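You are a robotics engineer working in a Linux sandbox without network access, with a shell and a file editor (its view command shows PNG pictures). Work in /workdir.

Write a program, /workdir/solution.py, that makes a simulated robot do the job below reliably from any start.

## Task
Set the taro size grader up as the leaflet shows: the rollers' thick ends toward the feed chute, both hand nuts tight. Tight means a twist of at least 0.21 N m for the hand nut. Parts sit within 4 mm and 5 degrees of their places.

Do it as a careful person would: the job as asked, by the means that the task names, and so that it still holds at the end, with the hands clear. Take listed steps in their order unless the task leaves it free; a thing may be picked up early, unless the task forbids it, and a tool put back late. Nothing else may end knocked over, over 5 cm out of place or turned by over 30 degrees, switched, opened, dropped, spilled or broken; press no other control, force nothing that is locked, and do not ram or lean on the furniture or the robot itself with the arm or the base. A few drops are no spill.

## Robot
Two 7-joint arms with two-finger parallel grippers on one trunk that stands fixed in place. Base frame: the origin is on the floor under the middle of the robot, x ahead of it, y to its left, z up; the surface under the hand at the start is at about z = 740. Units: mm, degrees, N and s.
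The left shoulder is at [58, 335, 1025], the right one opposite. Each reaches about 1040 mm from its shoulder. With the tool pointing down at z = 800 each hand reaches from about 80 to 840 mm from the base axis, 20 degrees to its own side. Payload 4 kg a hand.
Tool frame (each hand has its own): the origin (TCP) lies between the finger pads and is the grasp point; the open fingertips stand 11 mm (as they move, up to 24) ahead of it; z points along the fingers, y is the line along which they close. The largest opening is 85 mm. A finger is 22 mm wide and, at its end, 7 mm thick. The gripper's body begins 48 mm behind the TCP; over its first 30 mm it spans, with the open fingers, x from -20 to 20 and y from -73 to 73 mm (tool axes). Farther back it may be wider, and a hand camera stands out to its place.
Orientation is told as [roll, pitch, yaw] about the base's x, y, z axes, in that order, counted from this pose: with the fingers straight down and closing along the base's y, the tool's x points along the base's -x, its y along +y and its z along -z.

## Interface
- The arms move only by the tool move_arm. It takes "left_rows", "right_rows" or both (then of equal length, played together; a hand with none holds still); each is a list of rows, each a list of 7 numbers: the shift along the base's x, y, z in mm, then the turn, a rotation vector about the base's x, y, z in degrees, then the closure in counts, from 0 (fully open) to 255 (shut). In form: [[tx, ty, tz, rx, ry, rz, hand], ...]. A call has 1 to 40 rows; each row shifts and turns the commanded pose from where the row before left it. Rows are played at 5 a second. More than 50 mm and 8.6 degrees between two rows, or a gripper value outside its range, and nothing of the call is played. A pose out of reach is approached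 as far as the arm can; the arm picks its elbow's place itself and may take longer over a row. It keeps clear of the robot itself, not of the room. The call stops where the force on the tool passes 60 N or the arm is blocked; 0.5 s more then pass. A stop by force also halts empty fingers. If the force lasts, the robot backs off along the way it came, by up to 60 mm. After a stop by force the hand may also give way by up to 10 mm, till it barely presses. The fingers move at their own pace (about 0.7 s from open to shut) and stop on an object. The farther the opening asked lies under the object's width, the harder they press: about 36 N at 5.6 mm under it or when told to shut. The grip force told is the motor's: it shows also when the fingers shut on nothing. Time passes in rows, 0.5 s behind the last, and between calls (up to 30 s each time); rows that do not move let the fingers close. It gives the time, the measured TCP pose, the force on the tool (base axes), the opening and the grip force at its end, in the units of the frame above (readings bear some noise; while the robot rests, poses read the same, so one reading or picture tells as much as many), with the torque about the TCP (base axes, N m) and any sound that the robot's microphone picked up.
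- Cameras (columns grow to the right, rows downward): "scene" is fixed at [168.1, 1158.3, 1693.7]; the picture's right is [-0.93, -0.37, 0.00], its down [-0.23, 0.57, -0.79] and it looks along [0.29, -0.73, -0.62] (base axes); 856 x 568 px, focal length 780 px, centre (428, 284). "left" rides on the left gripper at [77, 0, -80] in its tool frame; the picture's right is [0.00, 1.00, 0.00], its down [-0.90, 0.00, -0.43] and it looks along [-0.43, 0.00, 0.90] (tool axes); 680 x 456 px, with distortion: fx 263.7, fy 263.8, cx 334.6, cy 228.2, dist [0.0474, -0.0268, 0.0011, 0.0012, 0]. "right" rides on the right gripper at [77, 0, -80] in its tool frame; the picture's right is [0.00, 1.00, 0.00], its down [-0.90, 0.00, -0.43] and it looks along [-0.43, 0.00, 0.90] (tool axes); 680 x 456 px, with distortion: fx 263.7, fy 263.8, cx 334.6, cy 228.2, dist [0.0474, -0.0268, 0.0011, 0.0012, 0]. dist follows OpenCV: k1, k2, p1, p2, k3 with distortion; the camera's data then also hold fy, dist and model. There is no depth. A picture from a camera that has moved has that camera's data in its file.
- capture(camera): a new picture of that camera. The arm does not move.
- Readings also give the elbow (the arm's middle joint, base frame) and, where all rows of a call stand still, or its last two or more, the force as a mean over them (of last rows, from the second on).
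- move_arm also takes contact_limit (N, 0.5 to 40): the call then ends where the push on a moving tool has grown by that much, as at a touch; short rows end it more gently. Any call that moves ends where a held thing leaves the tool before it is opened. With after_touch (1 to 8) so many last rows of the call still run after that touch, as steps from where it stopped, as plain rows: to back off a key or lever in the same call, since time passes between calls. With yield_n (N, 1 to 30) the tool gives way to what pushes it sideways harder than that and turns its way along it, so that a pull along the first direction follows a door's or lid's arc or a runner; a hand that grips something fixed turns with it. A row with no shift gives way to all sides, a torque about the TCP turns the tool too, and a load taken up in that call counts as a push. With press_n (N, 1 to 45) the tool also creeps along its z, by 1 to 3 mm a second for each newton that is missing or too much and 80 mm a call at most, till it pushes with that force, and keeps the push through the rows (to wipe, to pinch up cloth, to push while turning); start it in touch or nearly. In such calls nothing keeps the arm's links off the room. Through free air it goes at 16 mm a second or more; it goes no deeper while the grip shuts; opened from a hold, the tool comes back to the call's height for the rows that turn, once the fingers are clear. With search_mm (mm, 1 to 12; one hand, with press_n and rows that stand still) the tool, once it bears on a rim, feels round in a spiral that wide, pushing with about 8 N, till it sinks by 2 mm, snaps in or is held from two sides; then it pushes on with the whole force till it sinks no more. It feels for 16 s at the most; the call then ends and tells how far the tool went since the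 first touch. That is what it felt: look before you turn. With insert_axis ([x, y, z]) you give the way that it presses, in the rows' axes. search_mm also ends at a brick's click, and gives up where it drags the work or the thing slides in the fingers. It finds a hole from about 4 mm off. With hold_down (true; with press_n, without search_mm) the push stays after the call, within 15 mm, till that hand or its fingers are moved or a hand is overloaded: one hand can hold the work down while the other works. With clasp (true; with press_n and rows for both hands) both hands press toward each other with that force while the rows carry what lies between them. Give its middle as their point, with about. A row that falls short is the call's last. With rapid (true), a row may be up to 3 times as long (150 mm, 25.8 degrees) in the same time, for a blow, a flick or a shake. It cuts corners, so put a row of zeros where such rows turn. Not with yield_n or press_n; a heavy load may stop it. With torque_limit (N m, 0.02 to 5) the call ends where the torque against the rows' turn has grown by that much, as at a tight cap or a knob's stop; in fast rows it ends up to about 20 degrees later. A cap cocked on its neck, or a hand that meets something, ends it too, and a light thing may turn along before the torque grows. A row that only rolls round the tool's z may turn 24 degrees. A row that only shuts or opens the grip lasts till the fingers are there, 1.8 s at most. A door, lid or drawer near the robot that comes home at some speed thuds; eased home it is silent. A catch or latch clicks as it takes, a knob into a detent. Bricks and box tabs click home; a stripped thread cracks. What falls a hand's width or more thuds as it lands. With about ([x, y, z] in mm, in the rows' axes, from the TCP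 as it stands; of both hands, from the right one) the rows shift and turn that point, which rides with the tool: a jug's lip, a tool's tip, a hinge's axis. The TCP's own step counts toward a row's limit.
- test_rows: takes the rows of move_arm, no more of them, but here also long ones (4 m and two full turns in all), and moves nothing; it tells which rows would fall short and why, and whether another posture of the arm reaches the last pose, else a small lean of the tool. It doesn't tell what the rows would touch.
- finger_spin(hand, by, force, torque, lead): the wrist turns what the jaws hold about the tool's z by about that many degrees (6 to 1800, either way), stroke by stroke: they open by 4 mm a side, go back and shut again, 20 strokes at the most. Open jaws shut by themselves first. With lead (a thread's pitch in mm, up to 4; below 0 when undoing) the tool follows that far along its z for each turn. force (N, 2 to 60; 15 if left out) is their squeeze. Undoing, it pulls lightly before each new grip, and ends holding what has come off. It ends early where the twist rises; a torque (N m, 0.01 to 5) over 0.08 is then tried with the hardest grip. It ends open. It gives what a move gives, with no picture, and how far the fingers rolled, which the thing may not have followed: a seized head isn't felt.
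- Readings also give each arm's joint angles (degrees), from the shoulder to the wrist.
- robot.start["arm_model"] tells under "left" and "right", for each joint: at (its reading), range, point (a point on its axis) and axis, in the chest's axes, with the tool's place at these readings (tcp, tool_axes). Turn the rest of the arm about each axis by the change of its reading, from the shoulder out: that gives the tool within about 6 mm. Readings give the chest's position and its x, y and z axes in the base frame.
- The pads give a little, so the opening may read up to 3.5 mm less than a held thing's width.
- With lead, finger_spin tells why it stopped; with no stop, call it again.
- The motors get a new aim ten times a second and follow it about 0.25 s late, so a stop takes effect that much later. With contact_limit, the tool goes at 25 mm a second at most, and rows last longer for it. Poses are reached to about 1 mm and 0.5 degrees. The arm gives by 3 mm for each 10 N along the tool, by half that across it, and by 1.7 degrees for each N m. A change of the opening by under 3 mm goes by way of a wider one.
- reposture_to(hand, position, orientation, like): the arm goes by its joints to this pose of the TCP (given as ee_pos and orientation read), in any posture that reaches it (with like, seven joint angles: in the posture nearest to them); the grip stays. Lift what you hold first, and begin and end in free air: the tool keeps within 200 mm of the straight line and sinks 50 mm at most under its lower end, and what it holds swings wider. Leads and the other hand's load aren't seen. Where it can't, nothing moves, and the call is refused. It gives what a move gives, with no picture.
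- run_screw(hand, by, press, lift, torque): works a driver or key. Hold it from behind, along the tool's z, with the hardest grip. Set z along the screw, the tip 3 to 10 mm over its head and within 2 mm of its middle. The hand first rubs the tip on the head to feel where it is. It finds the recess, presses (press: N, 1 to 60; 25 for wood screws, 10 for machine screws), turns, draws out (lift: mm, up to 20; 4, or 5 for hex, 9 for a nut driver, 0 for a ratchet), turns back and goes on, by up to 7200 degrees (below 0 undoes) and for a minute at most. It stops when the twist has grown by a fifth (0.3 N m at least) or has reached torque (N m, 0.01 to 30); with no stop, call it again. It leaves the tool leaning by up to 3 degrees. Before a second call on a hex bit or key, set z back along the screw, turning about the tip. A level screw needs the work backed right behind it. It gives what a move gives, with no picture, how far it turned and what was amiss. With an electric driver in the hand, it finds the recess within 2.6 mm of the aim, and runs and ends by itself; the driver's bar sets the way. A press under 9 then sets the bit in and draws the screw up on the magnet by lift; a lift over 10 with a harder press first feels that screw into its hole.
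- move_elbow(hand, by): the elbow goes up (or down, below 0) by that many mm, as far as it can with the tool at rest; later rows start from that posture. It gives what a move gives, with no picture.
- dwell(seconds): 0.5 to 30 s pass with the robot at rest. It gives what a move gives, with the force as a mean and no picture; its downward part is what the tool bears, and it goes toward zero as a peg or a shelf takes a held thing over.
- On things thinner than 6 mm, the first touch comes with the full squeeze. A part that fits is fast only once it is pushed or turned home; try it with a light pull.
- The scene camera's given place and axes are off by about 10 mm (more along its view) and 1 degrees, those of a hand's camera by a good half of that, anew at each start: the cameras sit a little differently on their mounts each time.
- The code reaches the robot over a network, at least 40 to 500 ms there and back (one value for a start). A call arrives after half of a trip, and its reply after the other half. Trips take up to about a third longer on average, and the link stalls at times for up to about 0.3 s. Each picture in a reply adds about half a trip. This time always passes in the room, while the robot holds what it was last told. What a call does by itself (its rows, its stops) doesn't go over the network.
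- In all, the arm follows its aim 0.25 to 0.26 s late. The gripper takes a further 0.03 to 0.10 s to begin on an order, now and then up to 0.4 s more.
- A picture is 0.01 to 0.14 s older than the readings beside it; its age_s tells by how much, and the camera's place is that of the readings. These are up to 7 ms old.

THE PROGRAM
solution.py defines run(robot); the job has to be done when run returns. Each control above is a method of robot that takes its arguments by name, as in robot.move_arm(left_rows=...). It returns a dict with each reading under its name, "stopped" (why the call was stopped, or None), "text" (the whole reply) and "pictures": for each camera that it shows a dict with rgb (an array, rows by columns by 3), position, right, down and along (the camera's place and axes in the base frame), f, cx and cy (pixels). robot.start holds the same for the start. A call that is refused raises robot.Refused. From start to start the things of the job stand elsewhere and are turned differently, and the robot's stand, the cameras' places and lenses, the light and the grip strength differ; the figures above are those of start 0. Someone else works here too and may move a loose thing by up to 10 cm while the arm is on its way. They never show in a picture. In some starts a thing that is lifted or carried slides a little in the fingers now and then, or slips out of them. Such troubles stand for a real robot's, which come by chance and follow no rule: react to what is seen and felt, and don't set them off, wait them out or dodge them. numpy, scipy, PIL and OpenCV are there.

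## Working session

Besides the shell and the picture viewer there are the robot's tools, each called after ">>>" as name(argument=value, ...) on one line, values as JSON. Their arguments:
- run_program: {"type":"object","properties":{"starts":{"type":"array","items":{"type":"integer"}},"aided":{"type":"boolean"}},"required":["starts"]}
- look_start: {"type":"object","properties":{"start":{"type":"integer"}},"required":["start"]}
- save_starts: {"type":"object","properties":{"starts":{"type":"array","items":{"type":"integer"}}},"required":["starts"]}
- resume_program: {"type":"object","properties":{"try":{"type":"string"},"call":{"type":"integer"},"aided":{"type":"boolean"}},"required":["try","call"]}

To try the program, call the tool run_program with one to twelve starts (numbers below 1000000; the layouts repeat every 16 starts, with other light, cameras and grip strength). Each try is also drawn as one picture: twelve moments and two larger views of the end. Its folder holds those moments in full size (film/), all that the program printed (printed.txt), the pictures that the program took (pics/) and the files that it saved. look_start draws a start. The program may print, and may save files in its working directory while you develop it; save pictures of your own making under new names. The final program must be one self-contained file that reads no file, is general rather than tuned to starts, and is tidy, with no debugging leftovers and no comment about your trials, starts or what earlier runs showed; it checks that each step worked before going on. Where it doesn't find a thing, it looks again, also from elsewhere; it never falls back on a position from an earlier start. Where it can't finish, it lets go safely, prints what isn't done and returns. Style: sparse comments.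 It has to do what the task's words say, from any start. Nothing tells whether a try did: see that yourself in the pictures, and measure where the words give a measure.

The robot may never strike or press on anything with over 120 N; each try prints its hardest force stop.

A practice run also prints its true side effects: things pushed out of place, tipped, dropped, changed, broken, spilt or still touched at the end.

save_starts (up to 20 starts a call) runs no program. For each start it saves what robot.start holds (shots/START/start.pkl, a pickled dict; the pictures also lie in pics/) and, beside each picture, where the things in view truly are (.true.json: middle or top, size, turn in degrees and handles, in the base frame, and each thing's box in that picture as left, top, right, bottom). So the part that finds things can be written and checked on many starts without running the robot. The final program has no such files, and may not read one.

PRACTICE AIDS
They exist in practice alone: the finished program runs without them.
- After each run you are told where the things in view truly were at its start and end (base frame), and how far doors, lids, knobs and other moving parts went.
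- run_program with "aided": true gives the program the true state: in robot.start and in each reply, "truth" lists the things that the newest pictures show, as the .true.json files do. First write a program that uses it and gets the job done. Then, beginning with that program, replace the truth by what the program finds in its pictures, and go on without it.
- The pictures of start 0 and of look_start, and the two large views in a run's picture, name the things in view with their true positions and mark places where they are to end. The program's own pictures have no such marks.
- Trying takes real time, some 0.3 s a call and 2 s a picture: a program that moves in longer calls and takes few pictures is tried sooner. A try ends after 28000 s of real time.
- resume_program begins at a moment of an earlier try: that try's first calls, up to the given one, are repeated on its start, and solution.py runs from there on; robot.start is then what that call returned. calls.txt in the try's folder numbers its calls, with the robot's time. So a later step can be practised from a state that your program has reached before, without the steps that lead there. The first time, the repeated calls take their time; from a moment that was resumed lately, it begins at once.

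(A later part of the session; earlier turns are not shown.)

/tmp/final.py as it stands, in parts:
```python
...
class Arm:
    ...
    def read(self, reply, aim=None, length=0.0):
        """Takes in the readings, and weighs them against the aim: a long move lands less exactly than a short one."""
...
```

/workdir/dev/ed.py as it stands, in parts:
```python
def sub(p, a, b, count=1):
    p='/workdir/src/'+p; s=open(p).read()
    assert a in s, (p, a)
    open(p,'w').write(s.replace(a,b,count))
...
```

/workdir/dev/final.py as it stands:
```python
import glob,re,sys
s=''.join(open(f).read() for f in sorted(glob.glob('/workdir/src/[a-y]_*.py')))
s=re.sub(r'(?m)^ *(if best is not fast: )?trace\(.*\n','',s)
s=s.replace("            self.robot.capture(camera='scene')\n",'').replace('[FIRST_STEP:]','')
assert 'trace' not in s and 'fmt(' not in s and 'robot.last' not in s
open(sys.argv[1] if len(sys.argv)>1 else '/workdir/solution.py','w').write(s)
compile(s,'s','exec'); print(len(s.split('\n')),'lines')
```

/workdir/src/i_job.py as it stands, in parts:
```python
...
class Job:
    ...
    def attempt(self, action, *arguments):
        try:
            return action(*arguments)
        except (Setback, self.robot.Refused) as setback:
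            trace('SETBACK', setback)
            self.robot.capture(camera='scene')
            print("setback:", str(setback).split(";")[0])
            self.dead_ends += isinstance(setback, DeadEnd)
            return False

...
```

>>> run_program(starts=[70,71,72,73,74,75,76,77,78,79,80,81])

```text
start 70: the program ran to its end; ended at 1403 s after 386 calls; force stops 0; side effects: none; picture: runs/024_start70/film.png
truly, at the start (base frame, mm): green grade cup middle [751.0, -283.0, 768.0], turned -90.0 degrees; yellow grade cup middle [460.0, -404.0, 768.0], turned 134.0 degrees; orange grade cup middle [754.0, -448.0, 768.0], turned -55.0 degrees; red grade cup middle [569.0, -219.0, 768.0], turned -97.0 degrees; stepped roller middle [490.0, 62.0, 770.0], turned -91.0 degrees; keeper bar middle [565.0, 389.0, 745.0], turned -106.0 degrees; stepped roller middle [562.0, 61.0, 770.0], turned -91.0 degrees; keeper bar middle [572.0, 518.0, 745.0], turned 118.0 degrees; feed chute middle [743.0, 383.0, 766.0], turned -44.0 degrees; hand nut middle [414.0, 335.0, 749.0], turned 127.0 degrees; hand nut middle [390.0, -39.0, 749.0], turned -100.0 degrees; roller rest middle [525.0, 62.0, 756.0], turned -91.0 degrees
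truly, at the end (base frame, mm): green grade cup middle [694.0, 153.0, 774.0], turned -90.0 degrees; yellow grade cup middle [695.0, 68.0, 774.0], turned -90.0 degrees; orange grade cup middle [694.0, -17.0, 774.0], turned -90.0 degrees; red grade cup middle [693.0, -102.0, 774.0], turned -90.0 degrees; stepped roller middle [660.0, 23.0, 858.0], turned -90.0 degrees; keeper bar middle [693.0, 205.0, 870.0], turned -90.0 degrees; stepped roller middle [729.0, 24.0, 858.0], turned -90.0 degrees; keeper bar middle [695.0, -154.0, 870.0], turned -90.0 degrees; feed chute middle [694.0, 273.0, 903.0], turned -90.0 degrees; hand nut middle [624.0, 204.0, 884.0], turned 2.0 degrees; hand nut middle [624.0, -154.0, 884.0], turned 148.0 degrees
[]

start 71: the program ran to its end; ended at 1536 s after 459 calls; force stops 0; side effects: none; picture: runs/024_start71/film.png
truly, at the start (base frame, mm): green grade cup middle [724.0, -387.0, 768.0], turned -110.0 degrees; yellow grade cup middle [438.0, -528.0, 768.0], turned 17.0 degrees; orange grade cup middle [676.0, -530.0, 768.0], turned 171.0 degrees; red grade cup middle [475.0, -353.0, 768.0], turned -78.0 degrees; stepped roller middle [465.0, -41.0, 770.0], turned -94.0 degrees; keeper bar middle [355.0, 265.0, 745.0], turned 6.0 degrees; stepped roller middle [537.0, -45.0, 770.0], turned -94.0 degrees; keeper bar middle [534.0, 259.0, 745.0], turned -128.0 degrees; feed chute middle [615.0, 434.0, 766.0], turned 122.0 degrees; hand nut middle [667.0, 260.0, 749.0], turned -171.0 degrees; hand nut middle [332.0, 42.0, 749.0], turned 170.0 degrees; roller rest middle [500.0, -43.0, 756.0], turned -94.0 degrees
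truly, at the end (base frame, mm): green grade cup middle [693.0, 53.0, 774.0], turned -89.0 degrees; yellow grade cup middle [695.0, -32.0, 774.0], turned 90.0 degrees; orange grade cup middle [695.0, -118.0, 774.0], turned -90.0 degrees; red grade cup middle [694.0, -202.0, 774.0], turned -90.0 degrees; stepped roller middle [660.0, -76.0, 858.0], turned -90.0 degrees; keeper bar middle [694.0, -253.0, 870.0], turned -90.0 degrees; stepped roller middle [729.0, -76.0, 858.0], turned -90.0 degrees; keeper bar middle [695.0, 104.0, 870.0], turned -90.0 degrees; feed chute middle [694.0, 173.0, 903.0], turned -90.0 degrees; hand nut middle [624.0, -254.0, 884.0], turned 128.0 degrees; hand nut middle [624.0, 104.0, 884.0], turned -124.0 degrees
setback: the fingers did not close on it
[]

start 72: the program ran to its end; ended at 1397 s after 404 calls; force stops 0; side effects: none; picture: runs/024_start72/film.png
truly, at the start (base frame, mm): green grade cup middle [732.0, -238.0, 768.0], turned -112.0 degrees; yellow grade cup middle [555.0, -426.0, 768.0], turned 168.0 degrees; orange grade cup middle [719.0, -393.0, 768.0], turned 33.0 degrees; red grade cup middle [464.0, -260.0, 768.0], turned -103.0 degrees; stepped roller middle [483.0, 50.0, 770.0], turned -92.0 degrees; keeper bar middle [346.0, 204.0, 745.0], turned -131.0 degrees; stepped roller middle [555.0, 48.0, 770.0], turned -92.0 degrees; keeper bar middle [431.0, 368.0, 745.0], turned -118.0 degrees; feed chute middle [705.0, 389.0, 766.0], turned 86.0 degrees; hand nut middle [396.0, 103.0, 749.0], turned 97.0 degrees; hand nut middle [488.0, 485.0, 749.0], turned -86.0 degrees; roller rest middle [518.0, 49.0, 756.0], turned -92.0 degrees
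truly, at the end (base frame, mm): green grade cup middle [694.0, 153.0, 774.0], turned -90.0 degrees; yellow grade cup middle [695.0, 68.0, 774.0], turned -90.0 degrees; orange grade cup middle [695.0, -18.0, 774.0], turned 90.0 degrees; red grade cup middle [695.0, -103.0, 774.0], turned -91.0 degrees; stepped roller middle [729.0, 24.0, 858.0], turned -90.0 degrees; keeper bar middle [695.0, -153.0, 870.0], turned 90.0 degrees; stepped roller middle [659.0, 24.0, 858.0], turned -90.0 degrees; keeper bar middle [694.0, 204.0, 870.0], turned -90.0 degrees; feed chute middle [694.0, 273.0, 903.0], turned -90.0 degrees; hand nut middle [624.0, -154.0, 884.0], turned -47.0 degrees; hand nut middle [624.0, 204.0, 884.0], turned 129.0 degrees
[]

start 73: the program ran to its end; ended at 1376 s after 398 calls; force stops 0; side effects: none; picture: runs/024_start73/film.png
truly, at the start (base frame, mm): green grade cup middle [694.0, -226.0, 768.0], turned -74.0 degrees; yellow grade cup middle [464.0, -377.0, 768.0], turned -64.0 degrees; orange grade cup middle [658.0, -398.0, 768.0], turned -62.0 degrees; red grade cup middle [476.0, -214.0, 768.0], turned 116.0 degrees; stepped roller middle [486.0, 69.0, 770.0], turned -90.0 degrees; keeper bar middle [590.0, 393.0, 745.0], turned -55.0 degrees; stepped roller middle [558.0, 68.0, 770.0], turned -90.0 degrees; keeper bar middle [425.0, 371.0, 745.0], turned -24.0 degrees; feed chute middle [785.0, 468.0, 766.0], turned 55.0 degrees; hand nut middle [541.0, 561.0, 749.0], turned 95.0 degrees; hand nut middle [420.0, 10.0, 749.0], turned 168.0 degrees; roller rest middle [521.0, 69.0, 756.0], turned -90.0 degrees
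truly, at the end (base frame, mm): green grade cup middle [694.0, 152.0, 774.0], turned -89.0 degrees; yellow grade cup middle [695.0, 68.0, 774.0], turned 90.0 degrees; orange grade cup middle [694.0, -17.0, 774.0], turned 90.0 degrees; red grade cup middle [694.0, -102.0, 774.0], turned 90.0 degrees; stepped roller middle [729.0, 25.0, 858.0], turned -90.0 degrees; keeper bar middle [693.0, 205.0, 870.0], turned -90.0 degrees; stepped roller middle [659.0, 24.0, 858.0], turned -90.0 degrees; keeper bar middle [695.0, -154.0, 870.0], turned 90.0 degrees; feed chute middle [694.0, 274.0, 903.0], turned -90.0 degrees; hand nut middle [624.0, 204.0, 884.0], turned -67.0 degrees; hand nut middle [624.0, -154.0, 884.0], turned 22.0 degrees; roller rest middle [521.0, 69.0, 756.0], turned -90.0 degrees
[]

start 74: the program ran to its end; ended at 1768 s after 493 calls; force stops 0; side effects: none; picture: runs/024_start74/film.png
truly, at the start (base frame, mm): green grade cup middle [757.0, -364.0, 768.0], turned -99.0 degrees; yellow grade cup middle [529.0, -518.0, 768.0], turned -17.0 degrees; orange grade cup middle [811.0, -514.0, 768.0], turned 123.0 degrees; red grade cup middle [474.0, -360.0, 768.0], turned 43.0 degrees; stepped roller middle [463.0, 14.0, 770.0], turned -100.0 degrees; keeper bar middle [743.0, 323.0, 745.0], turned 174.0 degrees; stepped roller middle [534.0, 2.0, 770.0], turned -100.0 degrees; keeper bar middle [511.0, 332.0, 745.0], turned -88.0 degrees; feed chute middle [552.0, 430.0, 766.0], turned 75.0 degrees; hand nut middle [397.0, 263.0, 749.0], turned 17.0 degrees; hand nut middle [653.0, 255.0, 749.0], turned -147.0 degrees; roller rest middle [497.0, 8.0, 756.0], turned -100.0 degrees
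truly, at the end (base frame, mm): green grade cup middle [695.0, 53.0, 774.0], turned -89.0 degrees; yellow grade cup middle [695.0, -33.0, 774.0], turned 89.0 degrees; orange grade cup middle [695.0, -117.0, 774.0], turned 90.0 degrees; red grade cup middle [694.0, -202.0, 774.0], turned 90.0 degrees; stepped roller middle [729.0, -77.0, 858.0], turned -90.0 degrees; keeper bar middle [695.0, -254.0, 870.0], turned -90.0 degrees; stepped roller middle [659.0, -77.0, 858.0], turned -90.0 degrees; keeper bar middle [695.0, 104.0, 870.0], turned -90.0 degrees; feed chute middle [694.0, 174.0, 903.0], turned -90.0 degrees; hand nut middle [624.0, 104.0, 884.0], turned 46.0 degrees; hand nut middle [624.0, -254.0, 884.0], turned -157.0 degrees
setback: stopped in row 11 (left hand): the force on the tool changed by as much as was asked
setback: stopped in row 11 (left hand): the held thing left the tool
[]

start 75: the program ran to its end; ended at 1453 s after 422 calls; force stops 0; side effects: none; picture: runs/024_start75/film.png
truly, at the start (base frame, mm): green grade cup middle [802.0, -388.0, 768.0], turned -95.0 degrees; yellow grade cup middle [614.0, -534.0, 768.0], turned 101.0 degrees; orange grade cup middle [555.0, -409.0, 768.0], turned -104.0 degrees; red grade cup middle [390.0, -359.0, 768.0], turned -162.0 degrees; stepped roller middle [470.0, -39.0, 770.0], turned -86.0 degrees; keeper bar middle [475.0, 209.0, 745.0], turned 104.0 degrees; stepped roller middle [542.0, -34.0, 770.0], turned -86.0 degrees; keeper bar middle [628.0, 320.0, 745.0], turned -158.0 degrees; feed chute middle [754.0, 351.0, 766.0], turned -118.0 degrees; hand nut middle [356.0, -9.0, 749.0], turned -33.0 degrees; hand nut middle [457.0, 358.0, 749.0], turned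 -129.0 degrees; roller rest middle [505.0, -37.0, 756.0], turned -86.0 degrees
truly, at the end (base frame, mm): green grade cup middle [694.0, 52.0, 774.0], turned -89.0 degrees; yellow grade cup middle [695.0, -32.0, 774.0], turned -90.0 degrees; orange grade cup middle [695.0, -117.0, 774.0], turned 90.0 degrees; red grade cup middle [694.0, -202.0, 774.0], turned -90.0 degrees; stepped roller middle [660.0, -77.0, 858.0], turned -90.0 degrees; keeper bar middle [695.0, -254.0, 870.0], turned 90.0 degrees; stepped roller middle [729.0, -76.0, 858.0], turned -90.0 degrees; keeper bar middle [693.0, 104.0, 870.0], turned -90.0 degrees; feed chute middle [694.0, 173.0, 903.0], turned -90.0 degrees; hand nut middle [624.0, -254.0, 884.0], turned -158.0 degrees; hand nut middle [624.0, 104.0, 884.0], turned -84.0 degrees
[]

start 76: the simulator could not run this start; take another

start 77: the program ran to its end; ended at 1409 s after 434 calls; force stops 0; side effects: none; picture: runs/024_start77/film.png
truly, at the start (base frame, mm): green grade cup middle [673.0, -339.0, 768.0], turned -70.0 degrees; yellow grade cup middle [494.0, -490.0, 768.0], turned -30.0 degrees; orange grade cup middle [714.0, -502.0, 768.0], turned -98.0 degrees; red grade cup middle [425.0, -328.0, 768.0], turned 179.0 degrees; stepped roller middle [482.0, -53.0, 770.0], turned -89.0 degrees; keeper bar middle [651.0, 286.0, 745.0], turned 69.0 degrees; stepped roller middle [554.0, -51.0, 770.0], turned -89.0 degrees; keeper bar middle [343.0, 222.0, 745.0], turned 84.0 degrees; feed chute middle [635.0, 457.0, 766.0], turned 179.0 degrees; hand nut middle [376.0, 16.0, 749.0], turned -89.0 degrees; hand nut middle [522.0, 391.0, 749.0], turned -14.0 degrees; roller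 rest middle [517.0, -52.0, 756.0], turned -89.0 degrees
truly, at the end (base frame, mm): green grade cup middle [695.0, 53.0, 774.0], turned -89.0 degrees; yellow grade cup middle [694.0, -33.0, 774.0], turned 90.0 degrees; orange grade cup middle [695.0, -118.0, 774.0], turned -90.0 degrees; red grade cup middle [693.0, -201.0, 774.0], turned -91.0 degrees; stepped roller middle [660.0, -77.0, 858.0], turned -90.0 degrees; keeper bar middle [694.0, 104.0, 870.0], turned 90.0 degrees; stepped roller middle [729.0, -76.0, 858.0], turned -90.0 degrees; keeper bar middle [694.0, -254.0, 870.0], turned -90.0 degrees; feed chute middle [695.0, 172.0, 903.0], turned -90.0 degrees; hand nut middle [624.0, -254.0, 884.0], turned 136.0 degrees; hand nut middle [624.0, 104.0, 884.0], turned -138.0 degrees
[]

start 78: the program ran to its end; ended at 1519 s after 469 calls; force stops 0; side effects: none; picture: runs/024_start78/film.png
truly, at the start (base frame, mm): green grade cup middle [602.0, -256.0, 768.0], turned -93.0 degrees; yellow grade cup middle [453.0, -432.0, 768.0], turned 41.0 degrees; orange grade cup middle [696.0, -400.0, 768.0], turned -63.0 degrees; red grade cup middle [360.0, -202.0, 768.0], turned 94.0 degrees; stepped roller middle [465.0, 66.0, 770.0], turned -85.0 degrees; keeper bar middle [383.0, 346.0, 745.0], turned 76.0 degrees; stepped roller middle [537.0, 72.0, 770.0], turned -85.0 degrees; keeper bar middle [552.0, 405.0, 745.0], turned -154.0 degrees; feed chute middle [727.0, 397.0, 766.0], turned 170.0 degrees; hand nut middle [732.0, 532.0, 749.0], turned 68.0 degrees; hand nut middle [788.0, 119.0, 750.0], turned 149.0 degrees; roller rest middle [500.0, 69.0, 756.0], turned -85.0 degrees
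truly, at the end (base frame, mm): green grade cup middle [694.0, 153.0, 774.0], turned -89.0 degrees; yellow grade cup middle [695.0, 67.0, 774.0], turned 90.0 degrees; orange grade cup middle [695.0, -17.0, 774.0], turned -89.0 degrees; red grade cup middle [693.0, -102.0, 774.0], turned 90.0 degrees; stepped roller middle [729.0, 24.0, 858.0], turned -90.0 degrees; keeper bar middle [693.0, -154.0, 870.0], turned -90.0 degrees; stepped roller middle [659.0, 25.0, 858.0], turned -90.0 degrees; keeper bar middle [694.0, 204.0, 870.0], turned -90.0 degrees; feed chute middle [694.0, 273.0, 903.0], turned -90.0 degrees; hand nut middle [624.0, 204.0, 884.0], turned 28.0 degrees; hand nut middle [624.0, -154.0, 884.0], turned -47.0 degrees; roller rest middle [500.0, 69.0, 756.0], turned -85.0 degrees
setback: the fingers did not close on it
[]

start 79: the simulator could not run this start; take another

start 80: the program ran to its end; ended at 1428 s after 399 calls; force stops 0; side effects: none; picture: runs/024_start80/film.png
truly, at the start (base frame, mm): green grade cup middle [775.0, -267.0, 768.0], turned -150.0 degrees; yellow grade cup middle [556.0, -425.0, 768.0], turned 127.0 degrees; orange grade cup middle [795.0, -439.0, 768.0], turned -19.0 degrees; red grade cup middle [581.0, -242.0, 768.0], turned 68.0 degrees; stepped roller middle [484.0, 42.0, 770.0], turned -87.0 degrees; keeper bar middle [393.0, 346.0, 745.0], turned 72.0 degrees; stepped roller middle [556.0, 46.0, 770.0], turned -87.0 degrees; keeper bar middle [643.0, 522.0, 745.0], turned 64.0 degrees; feed chute middle [688.0, 381.0, 766.0], turned -159.0 degrees; hand nut middle [355.0, 126.0, 749.0], turned -1.0 degrees; hand nut middle [405.0, 20.0, 749.0], turned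 142.0 degrees; roller rest middle [519.0, 44.0, 756.0], turned -87.0 degrees
truly, at the end (base frame, mm): green grade cup middle [694.0, 153.0, 774.0], turned -90.0 degrees; yellow grade cup middle [695.0, 68.0, 774.0], turned -90.0 degrees; orange grade cup middle [694.0, -17.0, 774.0], turned 90.0 degrees; red grade cup middle [694.0, -102.0, 774.0], turned -91.0 degrees; stepped roller middle [729.0, 25.0, 858.0], turned -90.0 degrees; keeper bar middle [693.0, 204.0, 870.0], turned 90.0 degrees; stepped roller middle [659.0, 24.0, 858.0], turned -90.0 degrees; keeper bar middle [693.0, -154.0, 870.0], turned 90.0 degrees; feed chute middle [694.0, 272.0, 903.0], turned -90.0 degrees; hand nut middle [624.0, 204.0, 884.0], turned 42.0 degrees; hand nut middle [624.0, -154.0, 884.0], turned -6.0 degrees
[]

start 81: the program ran to its end; ended at 1616 s after 474 calls; force stops 0; side effects: none; picture: runs/024_start81/film.png
truly, at the start (base frame, mm): green grade cup middle [696.0, -228.0, 768.0], turned -94.0 degrees; yellow grade cup middle [528.0, -379.0, 768.0], turned 2.0 degrees; orange grade cup middle [705.0, -372.0, 768.0], turned -152.0 degrees; red grade cup middle [465.0, -238.0, 768.0], turned 87.0 degrees; stepped roller middle [477.0, 27.0, 770.0], turned -94.0 degrees; keeper bar middle [520.0, 343.0, 745.0], turned 113.0 degrees; stepped roller middle [549.0, 21.0, 770.0], turned -94.0 degrees; keeper bar middle [689.0, 549.0, 745.0], turned -6.0 degrees; feed chute middle [479.0, 475.0, 766.0], turned 24.0 degrees; hand nut middle [773.0, 366.0, 749.0], turned -63.0 degrees; hand nut middle [873.0, 377.0, 749.0], turned -27.0 degrees; roller rest middle [512.0, 24.0, 756.0], turned -94.0 degrees
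truly, at the end (base frame, mm): green grade cup middle [695.0, 153.0, 774.0], turned -90.0 degrees; yellow grade cup middle [694.0, 68.0, 774.0], turned 90.0 degrees; orange grade cup middle [694.0, -17.0, 774.0], turned -90.0 degrees; red grade cup middle [695.0, -102.0, 774.0], turned 90.0 degrees; stepped roller middle [729.0, 24.0, 858.0], turned -90.0 degrees; keeper bar middle [695.0, 204.0, 870.0], turned 90.0 degrees; stepped roller middle [659.0, 24.0, 858.0], turned -90.0 degrees; keeper bar middle [694.0, -153.0, 870.0], turned -90.0 degrees; feed chute middle [694.0, 274.0, 903.0], turned -90.0 degrees; hand nut middle [624.0, 204.0, 884.0], turned -176.0 degrees; hand nut middle [624.0, -154.0, 884.0], turned -48.0 degrees
[]
```

```bash
cd /workdir; for s in 71 74 78; do echo == $s; grep -v ' rate \| there \| fast ' runs/024_start$s/trace.txt | grep -B9 -A7 SETBACK | cut -c1-220; done
```

```text
== 71
[275 t=670 cpu=172] lifted 18.2 [ 0.4  0.1 -0.1] [-0.03, -0.01, -0.01]
[278 t=681 cpu=176]    local grader [ 0.31 -0.01 -0.17] prior [ 0.12 -0.17 -0.  ] 0.75 232
[280 t=685 cpu=176] over [-0.29 -0.09 -0.08] [-0.18 -0.13 -0.12] [ 0.2  0.2 -0.1]
[282 t=695 cpu=176] down [-0.79 -0.09 -0.78] [-0.18 -0.03 -0.12] [0.2 0.9 1.4] [-0.01, 0.01, -0.02]
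[283 t=696 cpu=176] opened 24.3 [-0.6  0.  -0.3]
[289 t=706 cpu=177] VERIFY keeper bar 0.74 1.1
[300 t=727 cpu=192] PLAN hand nut right seat (332,43,768 y-92 l0,0) -> (624,-253,903 y-179 l0,0) 47
[310 t=757 cpu=193] at grasp [ 0.22 -0.33  0.46 -0.1  -0.1   0.2 ]
[311 t=758 cpu=193] closed 0.2 [ 0.7  0.4 -0.3] [ 0.22 -0.33  0.46 -0.1  -0.1   0.2 ]
[312 t=760 cpu=193] SETBACK the fingers did not close on it
[325 t=784 cpu=206] PLAN hand nut left seat (296,-6,768 y87 l0,0) -> (623,104,903 y-179 l0,0) 47
[333 t=820 cpu=207] at grasp [-0.03  1.05 -0.78 -0.   -0.1  -0.1 ]
[337 t=825 cpu=207] closed 30.9 [ 0.5 -0.3  1.1] [ 0.1  -0.36  0.12  0.   -0.1   0.4 ]
[339 t=828 cpu=207] lifted 30.9 [ 0.1  0.8 -0.6] [-0.04, 0.04, 0.03]
[341 t=835 cpu=211]   slid hand nut [ 0.38 -0.16  1.01 -0.03 -0.41 -0.08] m 0.95 w 0.90 n 62 c 0.79
[341 t=835 cpu=211]    local grader [ 0.04  0.17 -0.05] prior [-0.03  0.18  0.  ] 0.8577981651376146 218
[346 t=844 cpu=212] over [ 0.15 -0.13 -0.6 ] [-0.03  0.31  0.02] [ 0.4  0.7 -0.5]
== 74
[230 t=656 cpu=169]   slid keeper bar [-0.64 -0.41 -3.36 -0.11  3.01  0.01] m 0.74 w 0.61 n 104 c 0.72
[232 t=660 cpu=171]    local grader [ 0.69 -0.5  -0.01] prior [ 0.39 -0.65  0.  ] 0.9 210
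[241 t=677 cpu=171] over [ 0.25 -0.49  0.15] [ 0.09  0.01 -0.05] [ 0.  -0.1 -0.4]
[243 t=688 cpu=171] down [ 0.15 -0.29 -0.75] [ 0.09  0.11 -0.05] [ 0.6 -0.6  1.1] [0.0, 0.06, -0.01]
[244 t=690 cpu=171] opened 24.7 [-0.2  0.9  0.4]
[249 t=700 cpu=173] VERIFY keeper bar 0.77 1.0
[249 t=700 cpu=181] PLAN keeper bar left stage (750,388,766 y84 l7,0) -> (572,281,766 y-150 l-3,6) 34
[256 t=729 cpu=183]    * move_arm {'contact_limit': 6.0} stopped in row 11 (left hand): touch
[256 t=729 cpu=183] at grasp [ 0.13  0.47 -6.69  0.44 -0.1   0.33]
[256 t=729 cpu=183] SETBACK stopped in row 11 (left hand): the force on the tool changed by as much as was asked; the commanded pose now lies on the row's line, as far along as the tool got
[267 t=755 cpu=195] PLAN keeper bar left stage (783,341,767 y88 l0,0) -> (690,350,767 y-149 l0,0) 28
[273 t=784 cpu=197] at grasp [-0.13 -1.42  0.66 -0.3   0.23  0.22]
[277 t=790 cpu=197] closed 18.7 [ 0.6  0.  -0.2] [-0.48  0.18  0.46 -0.   -0.02 -0.15]
[279 t=794 cpu=197] lifted 18.7 [ 0.1  0.4 -0.1] [-0.02, -0.01, 0.01]
[286 t=814 cpu=199] opened 25.4 [ 0.3 -0.6  0.5]
[289 t=818 cpu=200] PLAN keeper bar right seat (561,274,767 y-149 l11,-19) -> (615,-254,893 y-179 l0,-22) 34
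[296 t=845 cpu=201] at grasp [-0.99 -0.17  0.91  0.12 -0.1  -0.28]
--
[410 t=1547 cpu=260]    * finger_spin {'hand': 'right', 'by': 90, 'torque': 0.38, 'lead': 1.25} fingers rolled: 1.0 | strokes: 2 | stopped: the twist at the wrist rose to the torque asked for
[410 t=1547 cpu=260] spin [1.14 0.12 1.47] 44.4 [ 0.1 -0.2  0.5] 173.1
[411 t=1548 cpu=260] opened 44.4 [ 0.5  0.5 -0.1]
[419 t=1562 cpu=261] VERIFY hand nut 0.90 0.4
[425 t=1576 cpu=265] PLAN feed chute left seat (595,433,793 y-104 l0,0) -> (653,157,930 y90 l0,0) 23
[432 t=1598 cpu=266] at grasp [-1.03 -0.2  -0.26  0.1  -0.2  -0.06]
[433 t=1600 cpu=266] closed 3.8 [ 0.4 -0.5  0. ] [-1.03 -0.2  -0.26  0.1  -0.2  -0.06]
[435 t=1604 cpu=266] lifted 3.8 [ 0.1  0.4 -0.9] [0.01, -0.01, -0.01]
[436 t=1610 cpu=269]    * move_arm {} stopped in row 11 (left hand): the held thing left the tool; the commanded pose is now the measured one
[436 t=1610 cpu=269] SETBACK stopped in row 11 (left hand): the held thing left the tool; the commanded pose is now the measured one
[447 t=1636 cpu=273] PLAN feed chute left seat (537,368,795 y-55 l0,0) -> (694,214,932 y-179 l0,0) 23
[453 t=1654 cpu=274] at grasp [ 0.24 -0.08  0.41 -0.   -0.1  -0.08]
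[454 t=1656 cpu=274] closed 3.6 [ 0.  -1.   0.3] [ 0.24 -0.08  0.41 -0.   -0.1  -0.08]
[456 t=1660 cpu=274] lifted 3.6 [ 0.1 -0.3 -1.1] [0.02, 0.01, 0.01]
[459 t=1668 cpu=280]   slid feed chute [ 0.5  -0.32  0.12 -0.36  0.07  0.37] m 0.88 w 0.67 n 228 c 0.83
[459 t=1668 cpu=280]    local grader [ 0.27 -0.77  0.03] prior [ 0.42 -0.65  0.  ] 0.8587360594795539 269
[462 t=1677 cpu=280] over [0.02 0.22 0.16] [ 0.04  0.13 -0.18] [-0.1  0.3 -0.8]
== 78
[298 t=734 cpu=212] lifted 17.9 [ 0.  -0.6  0.3] [0.02, -0.03, 0.0]
[302 t=745 cpu=215]    local grader [0.27 0.47 0.1 ] prior [-0.1  -0.04  0.  ] 0.903485254691689 373
[303 t=747 cpu=215] over [-0.07 -0.19  0.35] [-0.01  0.17 -0.01] [ 0.5 -0.2  0.3]
[305 t=757 cpu=215] down [-0.07 -0.69 -0.65] [-0.01 -0.03 -0.01] [ 0.7 -0.3  2.5] [0.03, -0.06, -0.01]
[306 t=758 cpu=215] opened 24.7 [0.  0.5 0.2]
[311 t=766 cpu=217] VERIFY keeper bar 0.67 1.4
[317 t=781 cpu=231] PLAN hand nut left seat (731,532,768 y102 l0,0) -> (623,204,903 y-179 l0,0) 47
[322 t=805 cpu=232] at grasp [ 0.32  0.78  0.49 -0.1   0.1  -0.04]
[325 t=809 cpu=232] closed 0.0 [0.1 0.1 0.3] [ 0.32 -0.14 -0.91  0.4  -0.   -0.04]
[326 t=811 cpu=232] SETBACK the fingers did not close on it
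[339 t=836 cpu=245] PLAN hand nut right seat (525,-175,768 y-90 l0,0) -> (623,-153,903 y-179 l0,0) 47
[348 t=866 cpu=247] at grasp [ 0.08 -0.36  0.69  0.1   0.1  -0.  ]
[349 t=868 cpu=247] closed 29.7 [-1.5  0.4  0.2] [ 0.08 -0.36  0.69  0.1   0.1  -0.  ]
[351 t=871 cpu=247] lifted 29.7 [-0.1 -0.8  0.5] [0.01, -0.01, -0.01]
[354 t=878 cpu=249]    local grader [ 0.09 -0.35 -0.05] prior [ 0.1   0.08 -0.  ] 0.7419354838709677 124
[358 t=883 cpu=249] over [-0.33  0.   -0.21] [ 0.    0.01 -0.08] [-0.3 -0.3  0.4]
[359 t=889 cpu=249] down [0.17 0.2  7.39] [-0.1   0.01 -0.08] [-0.4 -0.4  2.3] [-0.01, -0.01, 0.02]
```

```bash
cd /workdir && python3 - <<'E'
exec(open('/workdir/dev/ed.py').read())
sub('i_job.py',"except (Setback, self.robot.Refused) as setback:","except (Setback, self.robot.Refused, np.linalg.LinAlgError, cv2.error) as setback:")
E
python3 dev/final.py && awk 'length>120' solution.py; python3 -m pyflakes solution.py 2>&1 | head; python3 - <<'E'
import ast,re,collections
s=open('/workdir/solution.py').read()
t=ast.parse(s)
names=collections.Counter(re.findall(r'[A-Za-z_][A-Za-z_0-9]*',s))
defs=set()
for n in ast.walk(t):
    if isinstance(n,(ast.FunctionDef,ast.ClassDef)): defs.add(n.name)
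    if isinstance(n,ast.Name) and isinstance(n.ctx,ast.Store): defs.add(n.id)
    if isinstance(n,ast.Attribute) and isinstance(n.ctx,ast.Store): defs.add(n.attr)
    if isinstance(n,ast.arg): defs.add(n.arg)
print('single use:',[d for d in defs if names[d]<2])
# unused locals
for f in ast.walk(t):
    if isinstance(f,ast.FunctionDef):
        st={n.id for n in ast.walk(f) if isinstance(n,ast.Name) and isinstance(n.ctx,ast.Store)}|{a.arg for a in f.args.args}
        ld={n.id for n in ast.walk(f) if isinstance(n,ast.Name) and isinstance(n.ctx,ast.Load)}
        u=st-ld-{'_','self'}
        if u: print(f.name,u)
E
grep -n '#' solution.py | head -40; grep -n -i 'start\b\|trial\|debug\|open(' solution.py | head -30; grep -n 'print' solution.py
```

```text
2062 lines
python3.13: No module named pyflakes
single use: ['run']
20:# ---------------------------------------------------------------- geometry
199:# ---------------------------------------------------------------- the grader, its parts and the hand
313:# ---------------------------------------------------------------- pictures
571:# ---------------------------------------------------------------- finding things
772:# ---------------------------------------------------------------- the arms
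979:# ---------------------------------------------------------------- how the parts are held and where they belong
981:# tool: the tool's pose in the part's frame while it holds it; taking: the same before the fingers shut.
983:# rescues: grasps that only serve to move it out of an awkward place; alike: turns that leave it looking the same;
984:# rests: the ways it usually lies; stands: the ways it may be put on the bench, the upright one first;
985:# mistaken: poses easily taken for the right one; marks: points that tell where it is;
986:# entry: its height over its seat when it could first touch; play: how exactly it has to be aimed.
1095:# The leaflet's steps: the kind of part, and its place in the grader's frame.
1133:# ---------------------------------------------------------------- what stands where
1354:# ---------------------------------------------------------------- planning
1662:# ---------------------------------------------------------------- the job
1683:    # moving and looking
1792:    # handling a part
1956:    # the steps
125:        start = points @ self.normals.T - self.offsets + 0.15
127:        crossing = start / np.where(abs(start - end) < 1e-9, 1e-9, start - end)
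128:        enter = np.where(start > 0, np.where(end < 0, crossing, 2), 0).max(1)
129:        leave = np.where((start <= 0) & (end > 0), crossing, 1).min(1)
793:def glide(start, end, extra_yaw=0.0, step=45.0, turn_step=7.5):
794:    """Poses from after start up to end, along a straight line."""
795:    (yaw0, lean0), (yaw1, lean1) = yaw_and_lean(start), yaw_and_lean(end)
796:    shift, swing = end[:3, 3] - start[:3, 3], wrap(yaw1 - yaw0) + extra_yaw
798:    return [pointing(start[:3, 3] + s * shift, yaw0 + s * swing, lean0 + s * (lean1 - lean0))
813:        start = robot.start
814:        self.shoulder = np.add(start["chest position"], start["arm_model"][hand]["point"][1])
817:        self.read(start)
818:        self.view(start)
891:    def sweep(self, start, end):
893:        return glide(start, end, -360 * (self.rolls(glide(start, end))[-1] // 360))
1411:    def in_the_open(self, T):
1418:            if self.in_the_open(out):
1443:        arm, start = self.arm, self.arm.aim
1444:        ends = [(self.room(T, berth), T[:3, 3]) for T in (start, goal)]
1445:        line = [start] + arm.sweep(start, goal)
1448:        line = [start] + [T for a, b in zip(line, line[1:]) for T in glide(a, b, step=30)]
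1470:                path = [T for a, b in zip([start] + poses, poses + [goal]) for T in glide(a, b, step=36)]
1493:        if not hand.in_the_open(T):
1950:        elif not self.hand(arm).in_the_open(arm.aim):
682:def footprints(model, rest, views, masks, origin, limits):
1296:        for guess in footprints(model, rest, views, masks, self.grader, self.limits):
2028:            print("setback:", str(setback).split(";")[0])
2061:    print("Not done: " + ", ".join(undone) if undone else "The grader is set up.")
```

```bash
cd /workdir && cat dev/last.py; python3 dev/last.py 024_start70 024_start71 024_start74 024_start78
```

```text
import sys,glob,cv2,numpy as np
ims=[]
for r in sys.argv[1:]:
    f=[p for p in sorted(glob.glob(f'/workdir/runs/{r}/pics/*.png'),key=lambda p:int(p.split('/')[-1].split('_')[0])) if 'scene' not in p][-3:]
    row=[cv2.resize(cv2.imread(p),(510,342),interpolation=cv2.INTER_AREA) for p in f]
    cv2.putText(row[0],r,(5,20),0,.7,(0,255,255),2); ims.append(np.hstack(row))
cv2.imwrite('/tmp/a.png',np.vstack(ims))
```

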